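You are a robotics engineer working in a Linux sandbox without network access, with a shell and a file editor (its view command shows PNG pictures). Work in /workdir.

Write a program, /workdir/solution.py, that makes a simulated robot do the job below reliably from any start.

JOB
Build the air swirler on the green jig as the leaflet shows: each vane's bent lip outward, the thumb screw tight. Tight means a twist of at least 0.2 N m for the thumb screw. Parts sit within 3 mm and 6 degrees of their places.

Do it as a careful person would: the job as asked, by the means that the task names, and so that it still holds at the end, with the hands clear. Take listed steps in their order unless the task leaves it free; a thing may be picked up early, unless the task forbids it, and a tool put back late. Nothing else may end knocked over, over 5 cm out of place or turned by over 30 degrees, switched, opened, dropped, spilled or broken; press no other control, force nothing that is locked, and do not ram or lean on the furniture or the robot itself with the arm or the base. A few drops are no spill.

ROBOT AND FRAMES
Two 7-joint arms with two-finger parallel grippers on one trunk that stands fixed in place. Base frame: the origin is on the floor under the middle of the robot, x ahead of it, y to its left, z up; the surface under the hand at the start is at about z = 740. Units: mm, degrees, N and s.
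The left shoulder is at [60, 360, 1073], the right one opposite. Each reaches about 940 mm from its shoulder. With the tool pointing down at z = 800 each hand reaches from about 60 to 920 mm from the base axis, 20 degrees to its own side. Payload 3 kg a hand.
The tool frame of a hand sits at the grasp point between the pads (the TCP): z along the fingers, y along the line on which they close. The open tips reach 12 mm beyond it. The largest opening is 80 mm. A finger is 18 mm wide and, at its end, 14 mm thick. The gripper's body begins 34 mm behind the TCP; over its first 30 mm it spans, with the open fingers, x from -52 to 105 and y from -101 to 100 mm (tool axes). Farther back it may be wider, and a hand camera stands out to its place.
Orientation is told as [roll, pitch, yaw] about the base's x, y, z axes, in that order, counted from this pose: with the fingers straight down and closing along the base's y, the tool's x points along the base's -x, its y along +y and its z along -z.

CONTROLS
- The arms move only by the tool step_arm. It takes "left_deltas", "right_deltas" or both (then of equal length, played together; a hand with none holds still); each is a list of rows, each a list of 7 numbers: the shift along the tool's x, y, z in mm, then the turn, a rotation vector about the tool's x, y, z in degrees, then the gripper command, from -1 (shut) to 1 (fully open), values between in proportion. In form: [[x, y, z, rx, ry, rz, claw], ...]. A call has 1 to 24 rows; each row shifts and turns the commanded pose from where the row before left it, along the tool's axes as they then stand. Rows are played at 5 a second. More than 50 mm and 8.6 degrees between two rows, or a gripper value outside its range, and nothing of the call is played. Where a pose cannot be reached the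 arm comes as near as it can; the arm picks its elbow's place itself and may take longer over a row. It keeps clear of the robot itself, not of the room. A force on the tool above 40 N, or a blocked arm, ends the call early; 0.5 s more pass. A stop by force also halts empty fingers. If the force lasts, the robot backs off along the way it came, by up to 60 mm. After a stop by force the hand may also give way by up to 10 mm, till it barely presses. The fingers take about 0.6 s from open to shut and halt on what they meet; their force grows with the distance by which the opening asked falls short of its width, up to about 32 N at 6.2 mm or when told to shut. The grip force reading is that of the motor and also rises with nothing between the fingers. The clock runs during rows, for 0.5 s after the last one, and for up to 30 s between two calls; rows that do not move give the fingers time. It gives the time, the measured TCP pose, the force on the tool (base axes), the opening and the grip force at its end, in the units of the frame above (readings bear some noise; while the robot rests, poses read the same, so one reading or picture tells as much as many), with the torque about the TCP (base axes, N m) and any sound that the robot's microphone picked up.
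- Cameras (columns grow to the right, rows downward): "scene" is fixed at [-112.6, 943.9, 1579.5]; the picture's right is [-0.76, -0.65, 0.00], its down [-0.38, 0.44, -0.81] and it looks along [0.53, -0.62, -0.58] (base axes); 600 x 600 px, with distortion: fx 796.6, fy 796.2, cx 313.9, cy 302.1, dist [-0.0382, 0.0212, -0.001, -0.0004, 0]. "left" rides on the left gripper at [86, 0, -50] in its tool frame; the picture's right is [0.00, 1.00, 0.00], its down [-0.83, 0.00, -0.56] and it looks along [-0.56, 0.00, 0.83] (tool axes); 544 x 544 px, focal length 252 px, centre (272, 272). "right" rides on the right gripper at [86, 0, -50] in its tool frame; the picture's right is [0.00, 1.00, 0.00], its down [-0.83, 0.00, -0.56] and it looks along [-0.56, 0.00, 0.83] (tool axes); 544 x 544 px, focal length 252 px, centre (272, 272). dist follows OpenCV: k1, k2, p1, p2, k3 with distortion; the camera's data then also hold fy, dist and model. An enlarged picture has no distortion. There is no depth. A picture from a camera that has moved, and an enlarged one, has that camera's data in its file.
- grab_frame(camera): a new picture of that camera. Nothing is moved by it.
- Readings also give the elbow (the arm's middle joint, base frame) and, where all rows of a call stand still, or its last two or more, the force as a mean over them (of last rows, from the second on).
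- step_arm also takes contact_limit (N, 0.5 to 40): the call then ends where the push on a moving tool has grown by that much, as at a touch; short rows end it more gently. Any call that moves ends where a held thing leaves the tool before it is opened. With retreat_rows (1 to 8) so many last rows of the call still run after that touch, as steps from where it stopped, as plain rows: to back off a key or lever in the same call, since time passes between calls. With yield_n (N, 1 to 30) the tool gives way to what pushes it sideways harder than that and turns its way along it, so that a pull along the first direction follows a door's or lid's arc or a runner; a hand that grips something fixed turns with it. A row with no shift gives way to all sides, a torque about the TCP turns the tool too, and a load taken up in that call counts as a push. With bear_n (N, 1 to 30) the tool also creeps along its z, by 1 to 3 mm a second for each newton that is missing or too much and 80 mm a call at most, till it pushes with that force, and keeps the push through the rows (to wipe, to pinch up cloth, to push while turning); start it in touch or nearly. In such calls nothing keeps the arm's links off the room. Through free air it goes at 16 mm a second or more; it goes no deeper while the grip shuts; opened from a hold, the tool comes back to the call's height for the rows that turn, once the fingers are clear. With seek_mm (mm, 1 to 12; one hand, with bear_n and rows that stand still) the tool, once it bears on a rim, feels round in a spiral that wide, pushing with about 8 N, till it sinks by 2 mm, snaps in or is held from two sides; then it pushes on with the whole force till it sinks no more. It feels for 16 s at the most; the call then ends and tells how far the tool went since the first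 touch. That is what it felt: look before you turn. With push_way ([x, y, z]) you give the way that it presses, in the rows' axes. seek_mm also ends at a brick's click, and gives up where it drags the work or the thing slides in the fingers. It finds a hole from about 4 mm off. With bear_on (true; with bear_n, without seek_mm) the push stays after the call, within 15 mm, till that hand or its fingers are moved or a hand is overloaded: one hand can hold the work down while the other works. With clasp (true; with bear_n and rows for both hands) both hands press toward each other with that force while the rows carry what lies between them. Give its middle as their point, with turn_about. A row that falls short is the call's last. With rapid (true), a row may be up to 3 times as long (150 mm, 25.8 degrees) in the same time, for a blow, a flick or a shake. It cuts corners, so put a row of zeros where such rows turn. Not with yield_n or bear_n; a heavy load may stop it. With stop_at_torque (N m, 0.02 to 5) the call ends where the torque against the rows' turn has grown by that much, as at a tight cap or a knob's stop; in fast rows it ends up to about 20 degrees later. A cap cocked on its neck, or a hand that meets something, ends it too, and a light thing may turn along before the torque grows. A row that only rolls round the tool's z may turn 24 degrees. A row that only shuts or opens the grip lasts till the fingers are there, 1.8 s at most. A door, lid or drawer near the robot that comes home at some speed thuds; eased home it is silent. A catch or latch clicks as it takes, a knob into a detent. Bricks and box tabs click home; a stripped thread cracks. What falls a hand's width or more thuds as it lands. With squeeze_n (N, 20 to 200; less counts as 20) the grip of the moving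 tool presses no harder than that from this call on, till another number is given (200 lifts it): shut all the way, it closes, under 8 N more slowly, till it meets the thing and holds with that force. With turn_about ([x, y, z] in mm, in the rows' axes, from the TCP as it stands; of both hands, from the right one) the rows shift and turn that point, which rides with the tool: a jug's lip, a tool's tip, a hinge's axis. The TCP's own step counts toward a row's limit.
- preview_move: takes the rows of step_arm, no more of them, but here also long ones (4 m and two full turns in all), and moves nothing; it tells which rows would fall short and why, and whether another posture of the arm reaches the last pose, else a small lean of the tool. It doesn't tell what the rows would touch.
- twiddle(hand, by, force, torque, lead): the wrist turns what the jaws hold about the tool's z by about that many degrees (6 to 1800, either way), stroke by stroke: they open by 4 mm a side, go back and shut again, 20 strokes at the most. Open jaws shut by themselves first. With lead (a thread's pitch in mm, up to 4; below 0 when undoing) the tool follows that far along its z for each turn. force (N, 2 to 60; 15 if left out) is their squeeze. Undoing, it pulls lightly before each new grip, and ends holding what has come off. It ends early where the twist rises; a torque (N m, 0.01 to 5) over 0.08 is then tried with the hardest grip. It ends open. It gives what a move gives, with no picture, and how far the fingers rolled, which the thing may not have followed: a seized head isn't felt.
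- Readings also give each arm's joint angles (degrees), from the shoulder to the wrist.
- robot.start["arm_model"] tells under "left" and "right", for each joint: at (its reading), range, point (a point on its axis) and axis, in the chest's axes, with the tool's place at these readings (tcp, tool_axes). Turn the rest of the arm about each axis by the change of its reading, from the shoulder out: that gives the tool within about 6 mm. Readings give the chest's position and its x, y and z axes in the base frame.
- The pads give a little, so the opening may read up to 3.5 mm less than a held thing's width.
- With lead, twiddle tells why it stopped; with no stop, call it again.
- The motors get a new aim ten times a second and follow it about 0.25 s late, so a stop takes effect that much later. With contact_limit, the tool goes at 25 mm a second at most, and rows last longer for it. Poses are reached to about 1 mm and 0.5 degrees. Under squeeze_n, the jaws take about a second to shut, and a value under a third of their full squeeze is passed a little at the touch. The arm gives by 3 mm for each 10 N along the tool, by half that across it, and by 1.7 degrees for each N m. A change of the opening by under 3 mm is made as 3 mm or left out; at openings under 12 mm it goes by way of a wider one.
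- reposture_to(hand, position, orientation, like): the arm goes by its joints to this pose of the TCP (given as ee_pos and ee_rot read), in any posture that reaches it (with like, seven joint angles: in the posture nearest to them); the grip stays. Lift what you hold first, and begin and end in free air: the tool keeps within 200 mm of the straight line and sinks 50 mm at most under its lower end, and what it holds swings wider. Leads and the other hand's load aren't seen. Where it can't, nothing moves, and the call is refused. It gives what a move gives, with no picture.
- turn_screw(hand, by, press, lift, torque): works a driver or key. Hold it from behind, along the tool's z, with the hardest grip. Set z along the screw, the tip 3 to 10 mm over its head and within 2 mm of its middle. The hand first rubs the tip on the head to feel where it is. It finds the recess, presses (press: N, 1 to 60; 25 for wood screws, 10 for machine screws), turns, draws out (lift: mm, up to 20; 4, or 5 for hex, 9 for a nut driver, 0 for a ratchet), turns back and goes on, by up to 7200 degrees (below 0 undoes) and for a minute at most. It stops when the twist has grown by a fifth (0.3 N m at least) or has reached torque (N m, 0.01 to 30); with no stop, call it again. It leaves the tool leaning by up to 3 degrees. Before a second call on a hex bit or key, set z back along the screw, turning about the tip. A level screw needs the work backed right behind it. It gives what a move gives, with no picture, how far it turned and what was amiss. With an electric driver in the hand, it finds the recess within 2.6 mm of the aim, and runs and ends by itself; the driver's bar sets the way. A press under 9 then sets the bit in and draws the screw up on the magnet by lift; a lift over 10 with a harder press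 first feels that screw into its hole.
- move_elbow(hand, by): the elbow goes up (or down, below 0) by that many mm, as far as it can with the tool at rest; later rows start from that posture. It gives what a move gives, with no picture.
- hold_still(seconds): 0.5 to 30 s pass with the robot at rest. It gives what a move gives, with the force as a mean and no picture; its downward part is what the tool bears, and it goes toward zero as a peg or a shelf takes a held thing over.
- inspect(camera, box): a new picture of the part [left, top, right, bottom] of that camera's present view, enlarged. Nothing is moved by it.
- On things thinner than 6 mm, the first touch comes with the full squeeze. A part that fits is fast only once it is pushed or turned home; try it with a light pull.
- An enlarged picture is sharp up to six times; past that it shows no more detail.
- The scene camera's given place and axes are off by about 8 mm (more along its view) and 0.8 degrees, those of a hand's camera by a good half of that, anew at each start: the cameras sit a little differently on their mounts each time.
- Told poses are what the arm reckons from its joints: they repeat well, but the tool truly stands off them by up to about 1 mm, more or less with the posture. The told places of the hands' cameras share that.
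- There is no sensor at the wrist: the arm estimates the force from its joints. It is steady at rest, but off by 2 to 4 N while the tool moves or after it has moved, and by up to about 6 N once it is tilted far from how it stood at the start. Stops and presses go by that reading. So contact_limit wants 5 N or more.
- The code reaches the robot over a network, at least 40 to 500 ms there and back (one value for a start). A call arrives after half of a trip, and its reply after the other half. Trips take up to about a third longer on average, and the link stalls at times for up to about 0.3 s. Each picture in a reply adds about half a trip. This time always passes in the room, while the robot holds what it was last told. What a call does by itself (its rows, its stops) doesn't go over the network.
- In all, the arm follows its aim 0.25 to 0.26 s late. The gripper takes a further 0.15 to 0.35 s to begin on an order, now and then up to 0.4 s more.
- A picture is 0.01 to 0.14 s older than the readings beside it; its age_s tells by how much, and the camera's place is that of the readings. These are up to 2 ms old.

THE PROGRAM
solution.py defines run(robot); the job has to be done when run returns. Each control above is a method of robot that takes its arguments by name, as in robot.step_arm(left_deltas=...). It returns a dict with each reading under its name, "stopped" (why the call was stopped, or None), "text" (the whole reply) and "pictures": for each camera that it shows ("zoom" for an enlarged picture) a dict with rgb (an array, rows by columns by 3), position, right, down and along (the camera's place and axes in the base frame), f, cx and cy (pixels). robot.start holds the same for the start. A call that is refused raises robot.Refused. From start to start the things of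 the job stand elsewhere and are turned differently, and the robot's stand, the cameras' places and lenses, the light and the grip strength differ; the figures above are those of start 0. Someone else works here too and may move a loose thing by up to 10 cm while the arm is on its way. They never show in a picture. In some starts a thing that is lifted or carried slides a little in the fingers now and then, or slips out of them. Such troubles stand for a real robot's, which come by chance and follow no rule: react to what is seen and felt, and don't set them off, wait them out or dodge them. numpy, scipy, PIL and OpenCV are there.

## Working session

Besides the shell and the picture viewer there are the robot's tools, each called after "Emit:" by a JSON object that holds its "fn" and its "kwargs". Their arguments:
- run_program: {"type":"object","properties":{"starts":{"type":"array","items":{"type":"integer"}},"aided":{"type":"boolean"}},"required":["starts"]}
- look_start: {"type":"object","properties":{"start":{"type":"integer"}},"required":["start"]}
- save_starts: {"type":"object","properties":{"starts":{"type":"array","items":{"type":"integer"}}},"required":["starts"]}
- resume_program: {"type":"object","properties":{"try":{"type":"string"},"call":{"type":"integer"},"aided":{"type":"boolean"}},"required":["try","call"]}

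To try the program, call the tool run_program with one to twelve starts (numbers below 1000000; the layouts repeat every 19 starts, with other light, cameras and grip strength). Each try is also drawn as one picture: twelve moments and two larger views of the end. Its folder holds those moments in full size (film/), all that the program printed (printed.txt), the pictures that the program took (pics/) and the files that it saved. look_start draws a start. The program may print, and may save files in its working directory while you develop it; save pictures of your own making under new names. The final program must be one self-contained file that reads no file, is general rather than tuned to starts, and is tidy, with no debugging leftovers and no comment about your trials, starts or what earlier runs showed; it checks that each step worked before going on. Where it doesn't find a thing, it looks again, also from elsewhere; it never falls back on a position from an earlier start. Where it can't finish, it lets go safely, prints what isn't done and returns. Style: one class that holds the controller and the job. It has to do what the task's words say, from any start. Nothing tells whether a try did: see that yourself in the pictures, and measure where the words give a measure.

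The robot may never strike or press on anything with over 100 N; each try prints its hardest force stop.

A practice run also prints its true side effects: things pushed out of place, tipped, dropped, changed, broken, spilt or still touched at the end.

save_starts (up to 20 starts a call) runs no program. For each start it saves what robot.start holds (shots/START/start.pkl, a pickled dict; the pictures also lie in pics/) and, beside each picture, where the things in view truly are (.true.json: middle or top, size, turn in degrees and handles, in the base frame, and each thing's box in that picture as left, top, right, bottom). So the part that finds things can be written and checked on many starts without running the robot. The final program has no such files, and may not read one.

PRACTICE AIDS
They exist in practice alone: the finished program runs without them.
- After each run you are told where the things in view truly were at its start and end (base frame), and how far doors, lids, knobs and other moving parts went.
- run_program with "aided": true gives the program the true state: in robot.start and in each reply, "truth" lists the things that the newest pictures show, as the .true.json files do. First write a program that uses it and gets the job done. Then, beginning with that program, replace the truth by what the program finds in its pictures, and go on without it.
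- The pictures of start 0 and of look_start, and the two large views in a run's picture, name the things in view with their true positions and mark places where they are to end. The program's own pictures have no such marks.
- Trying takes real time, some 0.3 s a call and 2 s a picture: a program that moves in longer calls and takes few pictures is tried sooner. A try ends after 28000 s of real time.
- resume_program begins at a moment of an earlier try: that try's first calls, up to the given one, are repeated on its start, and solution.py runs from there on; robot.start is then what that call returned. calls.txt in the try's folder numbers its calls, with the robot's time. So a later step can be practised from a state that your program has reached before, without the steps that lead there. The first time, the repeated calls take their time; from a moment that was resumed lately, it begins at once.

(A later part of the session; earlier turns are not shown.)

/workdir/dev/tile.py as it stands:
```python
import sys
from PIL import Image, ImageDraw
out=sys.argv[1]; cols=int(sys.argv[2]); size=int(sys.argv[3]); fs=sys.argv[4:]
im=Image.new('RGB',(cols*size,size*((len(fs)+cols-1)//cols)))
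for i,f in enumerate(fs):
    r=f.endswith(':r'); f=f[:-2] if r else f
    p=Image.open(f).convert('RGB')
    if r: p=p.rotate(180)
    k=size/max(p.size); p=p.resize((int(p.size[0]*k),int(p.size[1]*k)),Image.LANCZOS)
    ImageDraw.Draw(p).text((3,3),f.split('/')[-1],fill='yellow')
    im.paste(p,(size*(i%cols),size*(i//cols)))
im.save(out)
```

```bash
cd /workdir; cat src/40_handling.py
```

```text
    # ---------------------------------------------------------------- getting about

    def hand_points(self, hand):
        """Points on the hand and on what it holds, with room for that to slide, in the tool frame."""
        lower = inv(self.tool(hand)) @ shift(z=-12)
        return np.vstack([gripper(round(self.opening(hand))).points]
                         + [placed(way @ self.pose(name), self.models[name].points)
                            for name in self.on(hand) for way in (inv(self.tool(hand)), lower)])

    def route(self, hand, goal):
        """Way points to a goal: up, over everything in the way, and down."""
        start, points, things = self.aim[hand], self.hand_points(hand), self.things(*self.on(hand))
        lowest = max(start[2, 3], goal[2, 3])
        for heights in [(start[2, 3], goal[2, 3])] + [(z, z) for z in np.arange(lowest, max(lowest, HIGH) + 50, 10)]:
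            ends = []
            for end, z in zip((start, goal), heights):
                end = shift(z=z - end[2, 3]) @ end
                inward = unit((self.arm[hand].points[0] - end[:3, 3]) * [1, 1, 0])
                ends.append(shift(*inward * np.clip(3 - self.posture(hand, end)[1], 0, 40)) @ end)
            poses = ends[:1] + self.path(hand, *ends, 14, 7)
            if (all(self.clear(placed(pose, points), things, 7) for pose in poses)
                    and all(self.posture(hand, pose)[1] > 0.5 for pose in poses[1::3])):
                return [*ends, goal]
        raise RuntimeError(f"no free way for the {hand} hand")

    def travel(self, hand, goal, alone=True):
        """Takes a hand to a pose through free air, with the other hand out of its way if it is to work alone."""
        if alone:
            self.park(OTHER[hand])
        for attempt in range(3):
            if alone and self.winding(hand) > (30 if attempt else 120 if self.on(hand) else 70):
                self.park(hand, 30)
            arrived = self.move(hand, *self.route(hand, goal))
            self.check_load(hand)
            error = inv(goal) @ self.tool(hand)
            if arrived or norm(error[:3, 3]) < 3 and norm(rotation_vector(error)) < 2:
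                return
            if "force" in str(self.reading["stopped"]):
                break
        raise RuntimeError(f"the {hand} hand did not get where it should")

    def travel_open(self, hand, goal, opening, alone=True):
        if abs(self.opening(hand) - opening) > 1.5:
            self.set_opening(hand, opening, rest=0)
        self.travel(hand, goal, alone)

    def winding(self, hand):
        """How far the shoulder has turned away from where it stands with the elbow up."""
        return abs(self.reading[hand + "_joint angles"][0] - self.rough_posture(hand, self.aim[hand])[0][0])

    def park(self, hand, winding=55):
        """Takes a hand to the side, and brings its elbow back up there if the arm has wound itself up."""
        if norm((self.aim[hand] - PARKED[hand])[:3, 3]) > 30:
            self.travel(hand, PARKED[hand], alone=False)
        if self.winding(hand) > winding:
            self.call("reposture_to", hand=hand, position=PARKED[hand][:3, 3].tolist(), orientation=[0, 0, 0],
                      like=self.posture(hand, PARKED[hand])[0].tolist())
            self.aim[hand] = self.tool(hand)
            self.check_load(hand)

    def check_load(self, hand):
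        for name in self.on(hand):
            if self.opening(hand) < self.grip[hand].width * 0.5:
                self.misses[name, round(self.grip[hand].width)] += 1
                self.lose(name)
                raise RuntimeError(f"the {name} slipped out of the fingers")

    # ---------------------------------------------------------------- planning

    def workable(self, hand, pose, grip, things, rise):
        """Whether the open hand can come to a pose and leave it, and lift its load that high from there."""
        points = gripper(grip.opening).points
        return (all(self.clear(placed(pose @ shift(z=-back), points), things, 1.2) for back in (0, 8, 16, 28, 45, 75))
                and all(self.reaches(hand, end) for end in (pose, shift(z=rise) @ pose, pose @ STANDOFF)))

    def holds(self, name, grips, skip=()):
        """The (cost, hand, grip) by which a thing can be taken where it is, the easiest first."""
        pose, things = self.pose(name), self.things(*skip)
        options = [(self.strain(hand, pose @ grip.pose) + grip.cost + 6 * self.misses[name, round(grip.width)], hand, grip)
                   for hand in HANDS for grip in grips]
        return ((cost, hand, grip) for cost, hand, grip in sorted(options, key=lambda option: option[0])
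                if cost < math.inf and self.workable(hand, pose @ grip.pose, grip, things, 30))

    def deliveries(self, name, holds, seats):
        """The (hand, grip, base, pose on it) by which a thing so held can be seated, the easiest first."""
        things = self.things(name)
        options = [(cost + self.strain(hand, self.pose(base) @ relative @ grip.pose), hand, grip, base, relative)
                   for cost, hand, grip in holds for base, relative in seats]
        return ((hand, grip, base, relative) for cost, hand, grip, base, relative in sorted(options, key=lambda o: o[0])
                if cost < math.inf and self.workable(hand, self.pose(base) @ relative @ grip.pose, grip, things, 35))

    def plan(self, name, grips, seats):
        return next(self.deliveries(name, self.holds(name, grips), seats), None)

    # ---------------------------------------------------------------- taking

    def ease(self, hand, goal, stride, limit):
        """Moves straight to a goal and stops at a touch."""
        return self.move(hand, goal, stride=stride, contact_limit=limit)

    def offset(self, hand, goal, point):
        """How far a point of the tool frame is from where it would be with the tool at the goal."""
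        return placed(self.tool(hand), point) - placed(goal, point)

    def line_up(self, hand, stages, point, tolerance):
        """Goes through the stages, making up for the joints' friction; gives that correction, or None at a touch."""
        trim = np.zeros(3)
        for count, stage in enumerate(stages + stages[-1:] * 3, 1):
            if not self.ease(hand, shift(*trim) @ stage, 5 if count > 1 else 20, 12):
                return None
            miss = self.offset(hand, stage, point)
            if count >= len(stages) and norm(miss[:2]) < tolerance:
                break
            trim = np.clip(trim - np.where(np.abs(miss) > 0.2, 0.8 * miss, 0), [-3, -3, -1], [3, 3, 1])
        return shift(*trim)

    def look_before_taking(self, hand, name):
        """Where the thing is seen from the hand's present pose; it is searched for if it isn't there."""
        base, slot = self.place[name]
        if base is None:
            seen = self.sighting(self.close_up(hand, name), name)
        else:
            view = self.close_up(hand, base, name)
            under = self.sighting(view, base)
            if under is None and base == "comb":
                self.find_comb()
                raise RuntimeError("the comb had been moved")
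            start = (self.pose(base) if under is None else under) @ slot
            seen, quality = self.fit(view, name, start, [0.5, 0.5, 0.3, 0.7, 0.5, 0.7], axes=start)
            if quality < 0.65 and base == "comb":
                leaning, better = self.fit(view, name, start, [0.5, 0.8, 0.3, 2, 0.5, 1.5], 0, 18, 0.8,
                                           start @ shift(z=-3) @ turn(y=90), start)
                seen, quality = (leaning, better) if better > quality + 0.1 else (seen, quality)
            seen = seen if quality > 0.45 else None
        if seen is None:
            self.lose(name)
            raise RuntimeError(f"the {name} is not where it was")
        return seen

    def grasp(self, hand, name, seen, grip):
        """Closes in on a thing from the standoff and grips it; gives its pose in the fingers, or None."""
        goal = seen @ grip.pose
        trim = self.line_up(hand, [goal @ shift(z=-back) for back in (34, 26)], [0, 0, 0], 0.6)
        if trim is None or not self.ease(hand, trim @ goal @ shift(z=-0.3 * grip.dip), 5, 10):
            self.move(hand, goal @ STANDOFF, stride=20)
            return None
        if grip.dip and not self.ease(hand, trim @ goal @ shift(z=grip.dip), 0.8, 6):
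            self.move(hand, self.aim[hand] @ shift(z=0.3), rest=0)
        self.set_opening(hand, 0, rest=2)
        if not max(grip.width - 4.5, 1.5) < self.opening(hand) < grip.width + 1.5:
            self.release(hand, grip.opening)
            return None
        self.grip[hand] = grip
        x, _, z = (inv(self.tool(hand)) @ goal)[:3, 3]
        return shift(x, 0, z) @ inv(grip.pose)

    def take(self, hand, name, grip):
        """Grips a thing and lifts it."""
        self.travel_open(hand, self.pose(name) @ grip.pose @ STANDOFF, grip.opening)
        seen = self.look_before_taking(hand, name)
        if not self.reaches(hand, seen @ grip.pose, 0):
            raise RuntimeError(f"the {name} is out of the {hand} hand's reach")
        held = self.grasp(hand, name, seen, grip)
        if held is None:
            self.misses[name, round(grip.width)] += 1
            self.lose(name)
            raise RuntimeError(f"the fingers did not get hold of the {name}")
        self.place[name] = hand, held
        self.move(hand, shift(z=12) @ self.aim[hand], stride=4, rest=0)
        self.check_load(hand)

    def release(self, hand, opening):
        self.set_opening(hand, opening, rest=2)
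        self.move(hand, self.aim[hand] @ shift(z=-20), stride=7, rest=0)
        self.move(hand, self.aim[hand] @ shift(z=20) @ STANDOFF, stride=28)

    def see_load(self, view, name):
        """Measures how a thing sits in the fingers, where it may have slid down."""
        start, model = self.pose(name), self.models[name]
        slides = np.array([shift(z=-down) @ start for down in range(0, 34 if name == "back plate" else 20, 2)])
        if name in VANES and not self.grip[view.hand].dip:
            against = np.minimum(evidence(view, name, self.in_the_way(view, name), 0), 0)
            gains = cover(view, against, *facets(model.solids, 6000), slides)
            start = slides[gains.argmax() if gains.max() > gains[0] + 14 else 0]
            pose, quality = self.fit(view, name, start, [0.8, 0.4, 0.8, 1, 0.6, 1], axes=start)
        else:
            pose, quality = self.fit(view, name, start, [2] * 6)
            for other in slides[2::2] if quality < 0.8 and not self.grip[view.hand].dip else []:
                other, better = self.fit(view, name, other, [2] * 6)
                pose, quality = (other, better) if better > quality + 0.12 else (pose, quality)
            if quality < 0.6:
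                other, better = self.fit(view, name, start, [2] * 6, 9, 20, 1.5, view.tool @ turn(x=90))
                pose, quality = (other, better) if better > quality + 0.12 else (pose, quality)
        self.put(name, view.hand, pose if quality > 0.5 else start)

    # ---------------------------------------------------------------- seating

    def seat(self, hand, name, base, relative, sway=np.eye(4)):
        """Lowers the held thing into its seat on a base, guided by pictures and by touch, and lets it go."""
        entry, foot = ENTRY[name], [37.6 if name == "thumb screw" else 0, 0, 0]
        for attempt in range(5):
            if attempt in (2, 4) and name in VANES:
                self.show(hand, name)
            hover = shift(z=entry + 20) @ self.pose(base) @ relative @ sway @ inv(self.place[name][1])
            self.travel(hand, hover)
            view = self.close_up(hand, name, base, margin=3)
            self.see_load(view, name)
            seen = self.sighting(view, base, 3, 1.5)
            if seen is None and base == "comb":
                raise RuntimeError("the comb is not where it was")
            goal = (self.pose(base) if seen is None else seen) @ relative @ sway @ inv(self.place[name][1])
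            if self.lower(hand, goal, entry, placed(self.place[name][1], foot)):
                self.place[name] = base, relative
                self.release(hand, self.grip[hand].opening)
                return self.check_seated(self.close_up(hand, name, base), name)
            rise = max(5.0, entry + 8 - self.offset(hand, goal, [0, 0, 0])[2])
            self.move(hand, shift(z=rise) @ self.aim[hand], stride=5, rest=0)
            self.check_load(hand)
        raise RuntimeError(f"the {name} would not go into its seat")

    def lower(self, hand, goal, entry, foot):
        """Goes down to the goal, keeping a point of the tool frame on its line; True if it got there."""
        trim = self.line_up(hand, [shift(z=entry + height) @ goal for height in (7, 4.5, 2.2)], foot, 0.45)
        if trim is not None:
            self.ease(hand, trim @ shift(z=-1.2) @ goal, 1.5, 12)
        self.check_load(hand)
        if 2.8 < self.offset(hand, goal, foot)[2] < entry + 4:
            self.press(hand, 9, [self.aim[hand]] * 4, seek_mm=4)
            self.check_load(hand)
        return self.offset(hand, goal, foot)[2] < 2.8

    def press(self, hand, force, poses, **options):
        """Bears straight down with a force while the poses are played."""
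        self.play(hand, poses, bear_n=force, push_way=(-self.aim[hand][2, :3]).tolist(), **options)
        self.aim[hand] = self.tool(hand)

    def check_seated(self, view, name):
        """Counts a part as lost unless the picture shows it in its seat."""
        base, relative = self.place[name]
        seen = self.sighting(view, base, 2, 1)
        expected = (self.pose(base) if seen is None else seen) @ relative
        pose, quality = self.fit(view, name, expected, [1.5] * 6)
        apart, turned = mismatch(self.models[name], expected, pose)
        if quality < 0.45 or apart > 3 or turned > 4:
            self.lose(name)

    def lay(self, hand, name, pose):
        """Sets the held thing down on the table."""
        self.travel(hand, shift(z=24) @ pose @ inv(self.place[name][1]))
        self.see_load(self.close_up(hand, name), name)
        goal = pose @ inv(self.place[name][1])
        if self.ease(hand, shift(z=7) @ goal, 5, 10):
            self.ease(hand, shift(z=-3) @ goal, 1.2, 7)
        self.check_load(hand)
        self.settle(name, shift(*(self.pose(name) - pose)[:2, 3]) @ pose)
        self.release(hand, self.grip[hand].opening)

    def set_aside(self, hand, name, near):
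        """Sets the held thing down on a free spot near a point: at rest, else tipped so that it falls to rest, else as held."""
        held, model = self.pose(name), self.models[name]
        spots = list(itertools.islice(self.free_spots(near, model.radius + 25, name), 30))
        for attitudes in (RESTS[name], [turn(y=-22) @ rest for rest in RESTS[name]], [shift(*-held[:3, 3]) @ held]):
            rests = [shift(z=-placed(pose, model.points)[:, 2].min()) @ pose for pose in attitudes]
            for spot in spots:
                poses = [(None, shift(*spot) @ turn(z=yaw) @ rest) for rest in rests for yaw in range(0, 360, 45)]
                for _, _, _, pose in self.deliveries(name, [(0, hand, self.grip[hand])], poses):
                    self.lay(hand, name, pose)
                    return self.lose(name)
        raise RuntimeError(f"there is no room to set the {name} down")

    def move_away(self, name):
        """Takes a part by any grip and sets it down in the open; False if no hand can take it."""
        _, hand, grip = next(self.holds(name, LOOSE_GRIPS[name]), (0, None, None))
        if hand:
            self.take(hand, name, grip)
            self.set_aside(hand, name, np.array([520, self.pose(name)[1, 3]]))
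        return hand is not None

    # ---------------------------------------------------------------- drawing a fallen part into the open

    def plan_drag(self, name):
        """The hand, its pose with the shut fingertips on a part, and the level way that takes that toward free room."""
        model, things = self.models[name], self.things(name)
        points, middle = placed(self.pose(name), model.points), placed(self.pose(name), model.middle)
        tall = np.vstack([placed(where, other.points) for other, where in things])
        tall = tall[tall[:, 2] > points[:, 2].min() + 5]

        def hindrance(way):
            far = min(norm((middle + way - self.arm[hand].points[0])[:2]) for hand in HANDS)
            return 2 * max(0.0, far - 790) - norm((tall - middle - way)[:, :2], axis=1).min()

        ways = sorted(ring(28, 0, 16), key=hindrance)[:9]
        ways = ways[self.misses[name, "drag"] % 5:]
        for give, way, ahead in itertools.product((1.5, 6), ways, (0.15, 0.45)):
            spot = middle + ahead * model.radius * unit(way)
            under = points[norm((points - spot)[:, :2], axis=1) < 8, 2]
            if len(under) and all(self.clear(points + share * way + [0, 0, 2], things, -give) for share in (0.3, 0.6, 1)):
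                touches = grips((*spot[:2], TABLE), ALL_ROUND[::2], (0, 15, -15, 30, 38), 0, 0, under.max())
                fall = np.array([0, 0, max(0.0, under.max() - points[:, 2].min() - 8) / 2 * (name in VANES)])
                options = [(self.strain(hand, touch.pose), hand, touch) for hand in HANDS for touch in touches]
                for cost, hand, touch in sorted(options, key=lambda option: option[0]):
                    if cost < math.inf and all(self.workable(hand, shift(*share * (way - fall)) @ touch.pose, touch, things, 0)
                                               for share in (0, 0.5, 1)):
                        return hand, touch.pose, way
        return None

    def drag(self, name):
        """Draws a part toward free room with the fingertips; False if they can't get at it."""
        plan = self.plan_drag(name)
        if plan is None:
            return False
        hand, touch, way = plan
        self.misses[name, "drag"] += 1
        self.travel_open(hand, touch @ STANDOFF, 0)
        if self.ease(hand, shift(z=4) @ touch, 12, 10):
            self.ease(hand, shift(z=-8) @ touch, 1.0, 6)
        start = self.aim[hand]
        self.press(hand, 7, [start] * 2 + self.path(hand, start, shift(*way) @ start, 1.8, 8))
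        self.move(hand, self.aim[hand] @ STANDOFF, stride=15)
        self.put(name, None, shift(*way) @ self.pose(name))
        return True

    # ---------------------------------------------------------------- from hand to hand

    def meeting(self, name, holds):
        """A pose of a thing in free air at which both hands reach the poses on it that they are given."""
        down = unit(holds["left"][:3, 2] + holds["right"][:3, 2])
        across = unit(holds["right"][:3, 2] - holds["left"][:3, 2])
        between = inv(frame(np.cross(down, across), across, -down, self.models[name].middle))
        spots = [*itertools.islice(self.free_spots(np.array([540, 0]), 45, name), 1), np.array([540, 0, TABLE])]
        for spot, yaw, pitch in itertools.product(spots, (0, 25, -25), (0, -20)):
            pose = shift(*spot[:2], 915) @ turn(z=yaw) @ turn(y=pitch) @ between
            if all(self.reaches(hand, pose @ hold @ shift(z=-back), 20)
                   for hand, hold in holds.items() for back in (0, 170)):
                return pose
        return None

    def hands_fit(self, hold, giving, taking, margin):
        """Whether a second hand can grip a thing that one holds from this pose on it, and the first can then leave."""
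        giver = gripper(giving.opening)
        points = placed(taking.pose, gripper(taking.opening).points)
        return (angle_between(hold[:3, 2], taking.pose[:3, 2]) < 135
                and self.clear(placed(inv(taking.pose), placed(hold, gripper(round(giving.width)).points)),
                               [(gripper(taking.opening), shift(z=-back)) for back in (0, 20, 50)], margin, -math.inf)
                and self.clear(points, [(giver, hold @ shift(z=-back)) for back in (0, 20, 50)], margin, -math.inf))

    def plan_hand_over(self, name, seats):
        """The (hand, grip) that takes a thing, and the other hand's (hand, grip, base, pose on it) that seats it."""
        holds = list(itertools.islice(self.holds(name, LOOSE_GRIPS[name]), 60))
        for taker in sorted({OTHER[hand] for _, hand, _ in holds}):
            tried = set()
            for delivery in self.deliveries(name, [(0, taker, grip) for grip in GRIPS[name]], seats):
                taking = delivery[1]
                if id(taking) in tried:
                    continue
                tried.add(id(taking))
                for _, giver, giving in holds:
                    if (giver != taker and self.hands_fit(giving.pose, giving, taking, 4)
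                            and self.meeting(name, {giver: giving.pose, taker: taking.pose}) is not None):
                        return (giver, giving), delivery
        return None

    def meet(self, hand, name, other_pose, opening):
        """Holds a thing out, and brings the other hand to the standoff of a pose on it."""
        other = OTHER[hand]
        meeting = self.meeting(name, {hand: inv(self.place[name][1]), other: other_pose})
        if meeting is None:
            raise RuntimeError("the hands cannot meet")
        self.travel(hand, meeting @ inv(self.place[name][1]))
        self.see_load(self.close_up(hand, name), name)
        self.travel_open(other, self.pose(name) @ other_pose @ shift(z=-170), opening, alone=False)
        self.move(other, self.pose(name) @ other_pose @ STANDOFF, stride=25)

    def part_hands(self, hand):
        self.move(hand, self.aim[hand] @ shift(z=-95), rest=0)
        self.park(hand)

    def hand_over(self, giver, name, grip):
        taker = OTHER[giver]
        self.meet(giver, name, grip.pose, grip.opening)
        self.set_opening(giver, 0, rest=0)
        held = None
        if (self.opening(giver) > self.grip[giver].width / 2
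                and self.hands_fit(inv(self.place[name][1]), self.grip[giver], grip, 0.5)):
            seen, quality = self.fit(self.close_up(taker, name), name, self.pose(name), [1.5] * 3 + [0.7] * 3, 3, 0, 1, self.tool(taker))
            held = self.grasp(taker, name, seen if quality > 0.45 else self.pose(name), grip)
        if held is None:
            self.part_hands(taker)
            self.check_load(giver)
            raise RuntimeError(f"the {name} could not be handed over")
        self.place[name] = taker, held
        self.release(giver, self.grip[giver].opening + 4)
        self.part_hands(giver)
        self.set_opening(taker, 0, rest=0)
        self.check_load(taker)

    def show(self, hand, name):
        """Measures how a vane sits in the fingers with the other hand's camera, which sees its face."""
        other, hold = OTHER[hand], inv(self.place[name][1])
        faces = [shift(z=10) @ inv(lying) @ turn(z=spin) @ DOWN for lying in (LIP_UP, LIP_DOWN) for spin in (90, -90)]
        face = next((face for face in faces if placed(face, [86, 0, 0])[2] < 0
                     and self.meeting(name, {hand: hold, other: face}) is not None), None)
        if face is None:
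            return
        self.meet(hand, name, face, 80)
        start = self.pose(name)
        pose, quality = self.fit(self.close_up(other, name, margin=20), name, start, [3, 0.7, 3, 0.5, 4, 0.5],
                                 16, 30, 1.5, start @ shift(z=30) @ turn(x=90), start)
        if quality > 0.5:
            self.put(name, hand, pose)
        self.part_hands(other)
```

```bash
cd /workdir; cat src/50_job.py
```

```text
    # ---------------------------------------------------------------- bringing a part to its seat

    def bring(self, name):
        """Makes one move that takes a loose part to its seat or nearer to that; False if none is to be had."""
        seats = self.free_seats(name)
        plan = self.plan(name, GRIPS[name], seats)
        if plan:
            hand, grip, base, relative = plan
            self.take(hand, name, grip)
            self.seat(hand, name, base, relative)
            return True
        plan = self.plan_regrip(name, seats)
        if plan:
            (giver, giving), (taker, taking, base, relative) = plan
            self.take(giver, name, giving)
            self.hand_over(giver, name, taking)
            self.seat(taker, name, base, relative)
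            return True
        plan = self.plan_laying(name, seats)
        if plan:
            hand, grip, _, pose = plan
            self.take(hand, name, grip)
            self.lay(hand, name, pose)
        return plan is not None

    def plan_regrip(self, name, seats):
        """A hand-over for a part that lies on the wrong side; a vane goes back to the comb if it can."""
        if name in VANES:
            return (self.plan_hand_over(name, [seat for seat in seats if seat[0] == "comb"])
                    or self.plan_hand_over(name, [seat for seat in seats if seat[0] != "comb"]))
        if name == "flame cone" and self.pose(name)[2, 2] < 0.7:
            return self.plan_hand_over(name, seats[::3])
        return None

    def plan_laying(self, name, seats):
        """A way to lay a part on a free spot from which it can be brought to its seat."""
        place, holds = self.place[name], list(itertools.islice(self.holds(name, LOOSE_GRIPS[name]), 40))
        spots = self.free_spots(np.array([560, self.pose(name)[1, 3] / 3]), self.models[name].radius + 20, name)
        for spot, yaw in itertools.product(itertools.islice(spots, 40 * bool(holds)), (0, 45, -45, 90, -90, 135, -135, 180)):
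            rests = [(None, shift(*spot) @ turn(z=yaw) @ rest) for rest in RESTS[name]]
            plan = next(self.deliveries(name, holds, rests), None)
            if plan:
                self.settle(name, plan[3])
                good = self.plan(name, GRIPS[name], seats) or self.plan_regrip(name, seats)
                self.place[name] = place
                if good:
                    return plan
        return None

    def fetch_early(self):
        """Lays out nearer those parts from which the swirler, once built, would bar the hands."""
        for name in ("shroud plate", "flame cone", "thumb screw"):
            self.place["swirler"] = "jig", np.eye(4)
            barred = len(list(itertools.islice(self.holds(name, LOOSE_GRIPS[name]), 2))) < 2
            del self.place["swirler"]
            if barred and self.move_away(name):
                return
        self.checked.add("reach")

    # ---------------------------------------------------------------- the vanes

    def next_vane_move(self):
        """The first move of the shortest relay that fills the hardest free slot: vane, hand, grip, base, slot."""
        slots, ways = SEATS[VANES[0]], GRIPS[VANES[0]]
        spots = np.array([(self.pose(base) @ slot)[:3, 3] for base, slot in slots])
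        same = norm(spots[:, None] - spots, axis=-1) < 1
        holder = {i: name for i, (base, slot) in enumerate(slots) for name in self.on(base)
                  if np.allclose(self.place[name][1], slot)}
        taken = same[list(holder)].any(0)
        sources = [i for i in holder if slots[i][0] == "comb"]
        targets = [i for i, (base, _) in enumerate(slots) if base != "comb" and not taken[i]]
        costs = np.array([[[self.strain(hand, self.pose(base) @ slot @ grip.pose) for grip in ways] for hand in HANDS]
                          for base, slot in slots])
        checked = set()
        while True:
            hops = costs[:, None] + costs[None] + 60
            hop = np.where(taken & ~same, math.inf, hops.min(axis=(2, 3)))
            hop[12:] = math.inf
            total, before = shortest_path(np.where(np.isfinite(hop), hop, 0), return_predecessors=True)
            relays = []
            for target in targets:
                source, chain = min(sources, key=lambda i: total[i, target], default=None), [target]
                if source is not None and total[source, target] < math.inf:
                    while chain[0] != source:
                        chain.insert(0, before[source, chain[0]])
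                    uses = [(i, *np.unravel_index(hops[a, b].argmin(), costs.shape[1:]))
                            for a, b in zip(chain, chain[1:]) for i in (a, b)]
                    relays.append((total[source, target], uses))
            if not relays:
                return None
            fresh = {use for _, uses in relays for use in uses} - checked
            if not fresh:
                (source, h, g), (target, _, _), *_ = max(relays)[1]
                return holder[source], HANDS[h], ways[g], *slots[target]
            for i, h, g in fresh:
                sway = self.sway(HANDS[h], *slots[i], ways[g])
                if sway is not SWAYS[0]:
                    costs[i, h, g] += math.inf if sway is None else 150
            checked |= fresh

    def sway(self, hand, base, slot, grip):
        """How a vane must lean within a slot's play for the hand to reach it there; None if that doesn't help."""
        for sway in SWAYS if base == "back plate" else SWAYS[:1]:
            if self.workable(hand, self.pose(base) @ slot @ sway @ grip.pose, grip, self.things(), 30):
                return sway
        return None

    def move_comb_vane(self):
        """Takes a vane from the comb to the back plate or on its way there; False if none can be moved."""
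        move = self.next_vane_move()
        if move:
            name, hand, grip, base, slot = move
            sway = self.sway(hand, base, slot, grip)
            self.take(hand, name, grip)
            self.seat(hand, name, base, slot, sway)
        return move is not None

    def unseat_vane(self, near):
        """Takes the seated vane that is nearest to a point back to the comb; False if none can be moved."""
        for name in sorted(set(self.on("back plate")) & set(VANES), key=lambda name: norm(self.pose(name)[:3, 3] - near)):
            plan = self.plan(name, GRIPS[name], [seat for seat in self.free_seats(name) if seat[0] == "comb"])
            if plan:
                hand, grip, base, slot = plan
                self.take(hand, name, grip)
                self.seat(hand, name, base, slot)
                return True
        return False

    def make_room(self, name):
        """Frees a fallen part: by moving it away, clearing the comb, drawing it away or unseating a vane."""
        points = placed(self.pose(name), self.models[name].points)
        racked = [(self.models[vane], self.pose(vane)) for vane in self.on("comb")]
        if name in VANES:
            freed = (not self.clear(points, racked, 25, 0) and self.move_comb_vane()
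                     or self.drag(name) or self.unseat_vane(points.mean(0)))
        else:
            freed = self.move_away(name) or self.drag(name)
        if not freed:
            raise RuntimeError(f"no hand can bring the {name} to its seat")
        if name in self.place:
            self.lose(name)

    def check_vanes(self):
        """Looks at all six vanes before the shroud hides them."""
        plate = self.pose("back plate")
        if norm((self.pose("shroud plate") - plate)[:2, 3]) < 135:
            return self.make_room("shroud plate")
        stands = [(hand, shift(*plate[:2, 3], TABLE) @ pose) for pose in VIEWPOINTS[2:] for hand in HANDS]
        hand, pose = next(stand for stand in stands if self.reaches(*stand, 8))
        self.travel_open(hand, pose, 80)
        view = self.close_up(hand, "back plate", *VANES)
        for name in VANES:
            self.check_seated(view, name)
        self.checked.add("vanes")

    # ---------------------------------------------------------------- the screw

    def tighten(self):
        """Turns the screw down from above till it resists with well over the twist that counts as tight."""
        name = "thumb screw"
        head = shift(*self.pose(name)[:3, 3])
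        options = sorted(itertools.product(HANDS, TURNING_GRIPS), key=lambda o: self.strain(o[0], head @ o[1].pose))
        hand, grip = next(((hand, grip) for hand, grip in options
                           if self.workable(hand, head @ grip.pose, grip, self.things(), 0)), (None, None))
        if hand is None:
            raise RuntimeError("no hand can turn the thumb screw")
        self.travel_open(hand, head @ grip.pose @ STANDOFF, grip.opening)
        self.sighting(self.close_up(hand, name, "flame cone"), "flame cone", 2)
        goal = shift(*self.pose(name)[:3, 3]) @ grip.pose
        trim = self.line_up(hand, [goal @ shift(z=-back) for back in (24, 16)], [0, 0, 0], 0.5)
        seat = SEATS[name][0][1]
        sunk, twist = (seat - self.place[name][1])[2, 3], 0.0
        goal = shift(z=sunk) @ goal
        for _ in range(7):
            if trim is None or twist >= TIGHT or not self.ease(hand, trim @ goal @ shift(z=sunk), 5, 10):
                break
            reply = self.call("twiddle", hand=hand, by=1400, force=15, torque=TWIST, lead=THREAD_LEAD)
            self.aim[hand] = self.tool(hand)
            sunk = min(THREAD_TRAVEL, sunk + reply["fingers rolled"] / 360 * THREAD_LEAD)
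            told = re.search(r"([\d.]+) N m", reply["stopped"] or "")
            twist = float(told[1]) if told else TWIST * ("torque asked" in (reply["stopped"] or ""))
            self.set_opening(hand, grip.opening, rest=0)
        self.move(hand, shift(z=25) @ self.aim[hand], stride=9, rest=0)
        self.move(hand, goal @ STANDOFF)
        view = self.close_up(hand, name, "flame cone")
        cone = self.sighting(view, "flame cone", 2)
        cone = self.pose("flame cone") if cone is None else cone
        seen, quality = max((self.fit(view, name, cone @ shift(z=-down) @ seat, [0.4, 0.4, 0.8, 0.5, 0.5, 0.5])
                             for down in np.linspace(0, THREAD_TRAVEL, 4)), key=lambda fit: fit[1])
        if quality > 0.55:
            sunk = float(np.clip((seat - inv(cone) @ seen)[2, 3], 0, THREAD_TRAVEL))
        self.place[name] = "flame cone", shift(z=-sunk) @ seat
        if quality < 0.4 and twist < TIGHT:
            self.lose(name)
        if twist < TIGHT or sunk < THREAD_TRAVEL - 2.5:
            raise RuntimeError("the thumb screw is not down and tight")
        self.checked.add("tight")

    # ---------------------------------------------------------------- the job

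    def prepare(self):
        for hand in HANDS:
            self.move(hand, shift(z=max(0.0, HIGH - self.aim[hand][2, 3])) @ self.aim[hand], rest=0)
            self.park(hand)
        for hand in HANDS:
            self.calibrate(hand)
        self.survey()
        self.checked.add("survey")

    def undone(self):
        """What is still to do, in the leaflet's order."""
        parts = ["back plate", *VANES, "shroud plate", "flame cone", "thumb screw"]
        return ([name for name in parts if name not in self.on(SEATS[name][-1][0])]
                + ["tightening"] * ("tight" not in self.checked))

    def clear_hands(self):
        """After a setback: sets down what a hand still holds, and lifts the empty hands off the work."""
        for hand in HANDS:
            for name in self.on(hand):
                self.set_aside(hand, name, self.pose(name)[:3, 3])
            if self.aim[hand][2, 3] < TABLE + 150:
                self.move(hand, shift(z=50) @ self.aim[hand], stride=15, rest=0)

    def next_step(self):
        name = self.undone()[0]
        fallen = [vane for vane in VANES if vane in self.on(None)]
        if "survey" not in self.checked:
            self.prepare()
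        elif self.lost:
            self.checked.discard("vanes")
            self.locate(next(reversed(self.lost)))
        elif "reach" not in self.checked:
            self.fetch_early()
        elif name in VANES:
            self.checked.discard("vanes")
            if fallen and not any(self.bring(vane) for vane in fallen):
                self.make_room(fallen[0])
            elif not fallen and not self.move_comb_vane():
                raise RuntimeError("no hand can bring a vane to its slot")
        elif name == "shroud plate" and "vanes" not in self.checked:
            self.check_vanes()
        elif name == "tightening":
            self.tighten()
        elif not self.bring(name):
            self.make_room(name)

    def build(self):
        """Works step by step from what is known, and takes up the work anew after each setback."""
        setbacks, troubled = [], False
        for _ in range(150):
            if not self.undone() or len(setbacks) > 40 or setbacks[-7:] == setbacks[-1:] * 7 != []:
                break
            try:
                if troubled:
                    self.clear_hands()
                troubled = False
                self.next_step()
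            except (RuntimeError, self.robot.Refused) as trouble:
                setbacks.append(str(trouble))
                troubled = True
                log("SETBACK", trouble)
        try:
            self.clear_hands()
            for hand in HANDS:
                self.park(hand)
        except (RuntimeError, self.robot.Refused) as trouble:
            print("The hands could not be cleared:", trouble)
        if self.undone():
            print("Not done:", ", ".join(self.undone()), "-", *setbacks[-1:])
```

```bash
cd /workdir; cat dev/l5.py; cat dev/ed.py; ls runs/026_start77 | head -30; grep -E "^ +[0-9]+ c" runs/026_start77/log.txt | tail -40 | cut -c1-200
```

```text
from sim import *
import multiprocessing as mp
C=[]
for run in sorted(glob.glob('/workdir/runs/024_start*')):
    run=run[14:]; L=open('/workdir/runs/%s/log.txt'%run).read().split('\n'); k=0
    for i,l in enumerate(L):
        if '> locate' in l:
            B=[]
            for m in L[i+1:]:
                if ' best ' in m: B.append(m)
                elif '> ' in m or '< locate' in m or '! locate' in m: break
            if len(B)>=1 and (len(B)<=4 or not k):
                g=lambda m:re.search(r'best v(\d+) (.*) q([\d.-]+) \[(.*)\] (.*)',m).groups()
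                a,b=g(B[0]),g(B[min(1,len(B)-1)]); C.append((run,a[1],int(a[0]),int(b[0]),float(a[2]),float(b[2]),np.array(b[3].split(),float),np.array(b[4].split(),float)))
            k+=len(B)>4
def one(c):
    run,name,n1,n2,q1,q2,mid,x=c; out='%s %s v%d old %.2f %.2f'%(run[-2:],name,n1,q1,q2); t=time.time()
    for n,r in ((n1,126),(n2,18)):
        j,V=case(run,n,name); 
        V=[v for v in V if v.hand==V[0].hand]
        cen=np.r_[placed(j.lost.get(name,P6(x)) if 0 else V[0].tool,[-70,0,0])[:2],760] if r>50 else mid
        p,q=best_pose(V,name,j.models[name],cen,r,j.hints(name,cen,r) if hasattr(j,'hints') else ())
        out+='  | %.2f d %4.1f %3.0f'%(q,*mismatch(j.models[name],p,P6(x)))
        if r>50: mid=placed(p,j.models[name].middle)
    return out+' %s %.0fs'%(mid.round(),time.time()-t)
if len(sys.argv)>1: C=[c for c in C if '%s:%d'%(c[0][-2:],c[2]) in sys.argv[1:]]
with mp.Pool(2) as P:
    for o in P.imap(one,C): print(o,flush=True)
def sub(p,a,b,n=1):
    p='/workdir/'+p; s=open(p).read(); assert a in s,(p,a); open(p,'w').write(s.replace(a,b) if n==0 else s.replace(a,b,n))
def cut(p,a,b,new):
    p='/workdir/'+p; s=open(p).read(); i=s.index(a); k=s.index(b,i) if b else len(s); open(p,'w').write(s[:i]+new+s[k:])
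calls.txt
film
film.png
log.txt
pics
printed.txt
s0.pkl
s102.pkl
s112.pkl
s333.pkl
s46.pkl
s554.pkl
s65.pkl
s761.pkl
s84.pkl
solution.py
v001.jpg
v001.pkl
v002.jpg
v002.pkl
v003.jpg
v003.pkl
v004.jpg
v004.pkl
v005.jpg
v005.pkl
v006.jpg
v006.pkl
v007.jpg
v007.pkl
 1452 c723   best v320 vane 1 q0.26 [ 764.4 -502.4  751.9] 782.5 -500.2 748.7 44.3 -86.2 -36.1
 1471 c732   best v324 vane 1 q0.23 [691.  712.1 849.4] 699.4 722.8 836.9 40.7 19.1 -140.7
 1488 c741   best v328 vane 1 q0.30 [ 842.5 -487.9  753.5] 856.0 -481.0 764.0 140.1 -14.8 -80.6
 1510 c748   joints [-1.1, 16.9, -0.7, 99.2, 0.0, 63.7, -2.1]
 1510 c748   call reposture_to None | 
 1516 c752   best v332 vane 1 q0.11 [319.2 502.1 741.6] 301.1 505.2 743.8 -77.3 61.9 -73.2
 1536 c761   best v336 vane 1 q0.08 [ 328.8 -441.3  819.5] 326.9 -451.4 834.7 -130.6 29.7 14.2
 1536 c761 ! locate RuntimeError('the vane 1 was not found again')
 1536 c761 SETBACK the vane 1 was not found again
 1536 c761 > locate vane 1
 1554 c770   best v340 vane 1 q0.40 [675.3 119.9 788.4] 676.8 119.1 770.1 9.2 -10.7 48.8
 1571 c778   best v344 vane 1 q0.33 [676.7 117.2 786.1] 679.6 115.2 768.0 3.5 -15.0 40.9
 1587 c786   best v348 vane 1 q0.50 [675.3 120.2 786.5] 677.0 121.2 768.2 14.0 -14.2 46.0
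 1605 c794   best v352 vane 1 q0.38 [677.5 117.2 786.3] 681.1 115.0 768.3 2.0 -16.7 41.8
 1622 c802   best v356 vane 1 q0.38 [671.  122.3 781.8] 679.0 117.6 797.7 -94.6 145.1 41.1
 1637 c810   best v360 vane 1 q0.31 [677.7 118.9 786.1] 682.0 118.8 768.2 7.6 -21.3 40.6
 1652 c818   best v364 vane 1 q0.31 [657.4 125.6 801.6] 675.4 121.6 802.7 44.0 -105.0 -57.5
 1670 c826   best v368 vane 1 q0.29 [678.4 119.3 785.5] 683.7 120.4 767.9 10.3 -26.1 38.0
 1687 c834   best v372 vane 1 q0.35 [888.3 262.  829.8] 901.6 262.7 842.5 53.2 -140.2 -13.5
 1704 c842   best v376 vane 1 q0.27 [888.2 262.  829.6] 901.2 262.4 842.7 51.4 -142.2 -13.3
 1721 c850   best v380 vane 1 q0.39 [ 875.2 -126.1  814. ] 881.0 -121.1 830.7 163.3 -38.3 -36.6
 1741 c859   best v384 vane 1 q0.33 [ 906.1 -144.2  786.8] 923.6 -147.8 791.6 -4.7 -116.8 0.4
 1762 c868   best v388 vane 1 q0.07 [318.1  95.4 741.6] 300.1 98.3 743.8 -77.4 61.6 -73.0
 1777 c876   best v392 vane 1 q0.08 [ 321.2 -111.5  744.3] 317.3 -93.7 741.5 90.0 0.0 0.0
 1794 c884   best v396 vane 1 q0.03 [507.6 298.5 827.5] 504.1 315.7 832.8 67.9 77.0 -67.6
 1811 c893   best v400 vane 1 q0.05 [ 508.  -310.7  827.4] 505.4 -292.9 831.4 68.1 71.4 -71.1
 1828 c902   best v404 vane 1 q0.16 [806.4 546.  837.7] 809.3 542.1 819.9 -0.3 -0.9 86.2
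 1846 c911   best v408 vane 1 q0.29 [ 881.4 -136.3  822.4] 874.6 -140.0 805.7 -7.6 7.1 -15.5
 1866 c920   best v412 vane 1 q0.08 [324.4 293.4 744.3] 319.5 311.0 741.5 90.0 2.6 2.6
 1882 c928   best v416 vane 1 q0.13 [ 453.9 -120.8  768.5] 458.1 -121.0 750.6 2.2 0.3 140.1
 1902 c937   best v420 vane 1 q0.07 [505.1 706.7 831.9] 509.3 710.3 814.3 2.2 3.8 -179.6
 1919 c946   best v424 vane 1 q0.26 [ 771.2 -499.1  753.5] 754.4 -506.5 751.9 7.6 77.9 27.9
 1938 c955   best v428 vane 1 q0.22 [689.8 711.4 842.6] 699.0 721.9 830.6 44.2 17.9 -140.4
 1955 c964   best v432 vane 1 q0.35 [ 818.8 -488.9  749.7] 836.7 -485.2 752.2 116.2 -21.2 -117.3
 1972 c972   best v436 vane 1 q0.24 [ 789.8 -491.1  750.9] 806.5 -486.5 757.1 132.3 2.8 -113.8
 1992 c981   best v440 vane 1 q0.10 [311.2 496.5 744.3] 293.7 491.5 741.5 67.4 72.1 72.1
 2011 c990   best v444 vane 1 q0.08 [ 343.2 -463.8  777.9] 343.0 -449.0 788.9 127.4 -68.8 25.9
 2011 c990 ! locate RuntimeError('the vane 1 was not found again')
 2011 c990 SETBACK the vane 1 was not found again
 2011 c990 Traceback (most recent call last):
```

```bash
cd /workdir; grep -E "^ +[0-9]+ c" runs/026_start83/log.txt | tail -30 | cut -c1-200; python3 dev/tile.py pics/a.png 4 450 runs/026_start77/v04[0-3].jpg runs/026_start83/v129.jpg runs/026_start83/v13[0-2].jpg
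```

```text
 1492 c704   best v217 vane 4 q0.12 [386.5 650.2 758.6] 404.6 647.1 760.2 -64.5 -68.9 72.1
 1492 c704 ! locate RuntimeError('the vane 4 was not found again')
 1492 c704 SETBACK the vane 4 was not found again
 1492 c704 > locate vane 4
 1510 c712   best v221 vane 4 q0.21 [837.    9.6 842.6] 834.6 -7.2 849.7 -70.0 76.1 46.7
 1525 c720   best v225 vane 4 q0.30 [824.1  24.8 848.5] 825.1 7.4 854.3 -72.1 72.5 59.3
 1541 c728   best v229 vane 4 q0.22 [866.9  27.7 855.3] 859.4 22.7 871.4 20.8 145.1 11.6
 1564 c737   best v233 vane 4 q0.09 [686.5  -1.3 839.1] 682.7 -5.0 856.7 -143.7 50.8 0.9
 1583 c746   best v237 vane 4 q0.22 [706.   55.3 817.2] 707.3 51.3 835.2 -64.4 150.3 13.8
 1604 c755   best v241 vane 4 q0.14 [738.3  14.7 859.2] 738.0 11.0 841.2 2.0 -3.3 40.9
 1622 c764   best v245 vane 4 q0.27 [696.   35.4 801.3] 710.5 32.2 790.4 61.0 -36.0 -163.6
 1638 c772   best v249 vane 4 q0.19 [ 323.7 -203.2  744.3] 320.0 -185.4 741.5 90.0 -0.1 -0.1
 1661 c781   best v253 vane 4 q0.17 [322.6  -1.8 744.3] 318.8 16.0 741.5 90.0 0.0 0.0
 1680 c789   best v257 vane 4 q0.32 [ 769.9 -246.3  770.6] 752.1 -241.9 772.8 -75.6 65.2 -76.3
 1698 c797   best v261 vane 4 q0.26 [ 771.4 -245.6  773.3] 753.6 -249.6 770.5 69.0 69.8 69.7
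 1719 c805   best v265 vane 4 q0.14 [ 689.6 -353.5  768.4] 693.0 -349.5 750.8 2.5 0.8 -163.6
 1738 c814   best v269 vane 4 q0.35 [889.4 292.9 846.4] 890.6 291.8 864.8 -163.0 -41.7 24.7
 1756 c822   best v273 vane 4 q0.23 [905.4 300.7 840.4] 892.9 295.9 827.7 4.8 36.7 22.6
 1776 c830   best v277 vane 4 q0.03 [508.8 200.4 810.7] 512.2 182.5 813.4 -66.3 68.9 73.9
 1794 c839   best v281 vane 4 q0.19 [ 323.1 -404.4  741.6] 305.3 -400.2 743.8 -75.9 64.8 -75.8
 1815 c848   best v285 vane 4 q0.16 [322.6 201.6 741.6] 304.8 205.8 743.8 -75.8 64.8 -75.9
 1834 c857   best v289 vane 4 q0.05 [ 695.1 -610.7  744.3] 713.1 -608.6 741.5 66.7 -73.1 -73.1
 1850 c865   best v293 vane 4 q0.27 [ 500.6 -605.1  741.6] 482.8 -600.9 743.8 -75.9 64.7 -75.7
 1868 c874   best v297 vane 4 q0.11 [697.1 607.2 836.3] 679.1 606.5 839.8 -1.2 88.1 -9.7
 1884 c882   best v301 vane 4 q0.13 [513.4 637.4 762.1] 509.4 630.8 745.4 -12.8 0.7 -0.8
 1904 c891   best v305 vane 4 q0.22 [ 378.6 -597.3  747.8] 363.6 -594.1 758.0 16.8 110.7 -17.1
 1925 c900   best v309 vane 4 q0.08 [385.6 651.1 755.8] 401.2 656.2 764.4 138.7 -0.5 -101.6
 1925 c900 ! locate RuntimeError('the vane 4 was not found again')
 1925 c900 SETBACK the vane 4 was not found again
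 1925 c900 Traceback (most recent call last):
```

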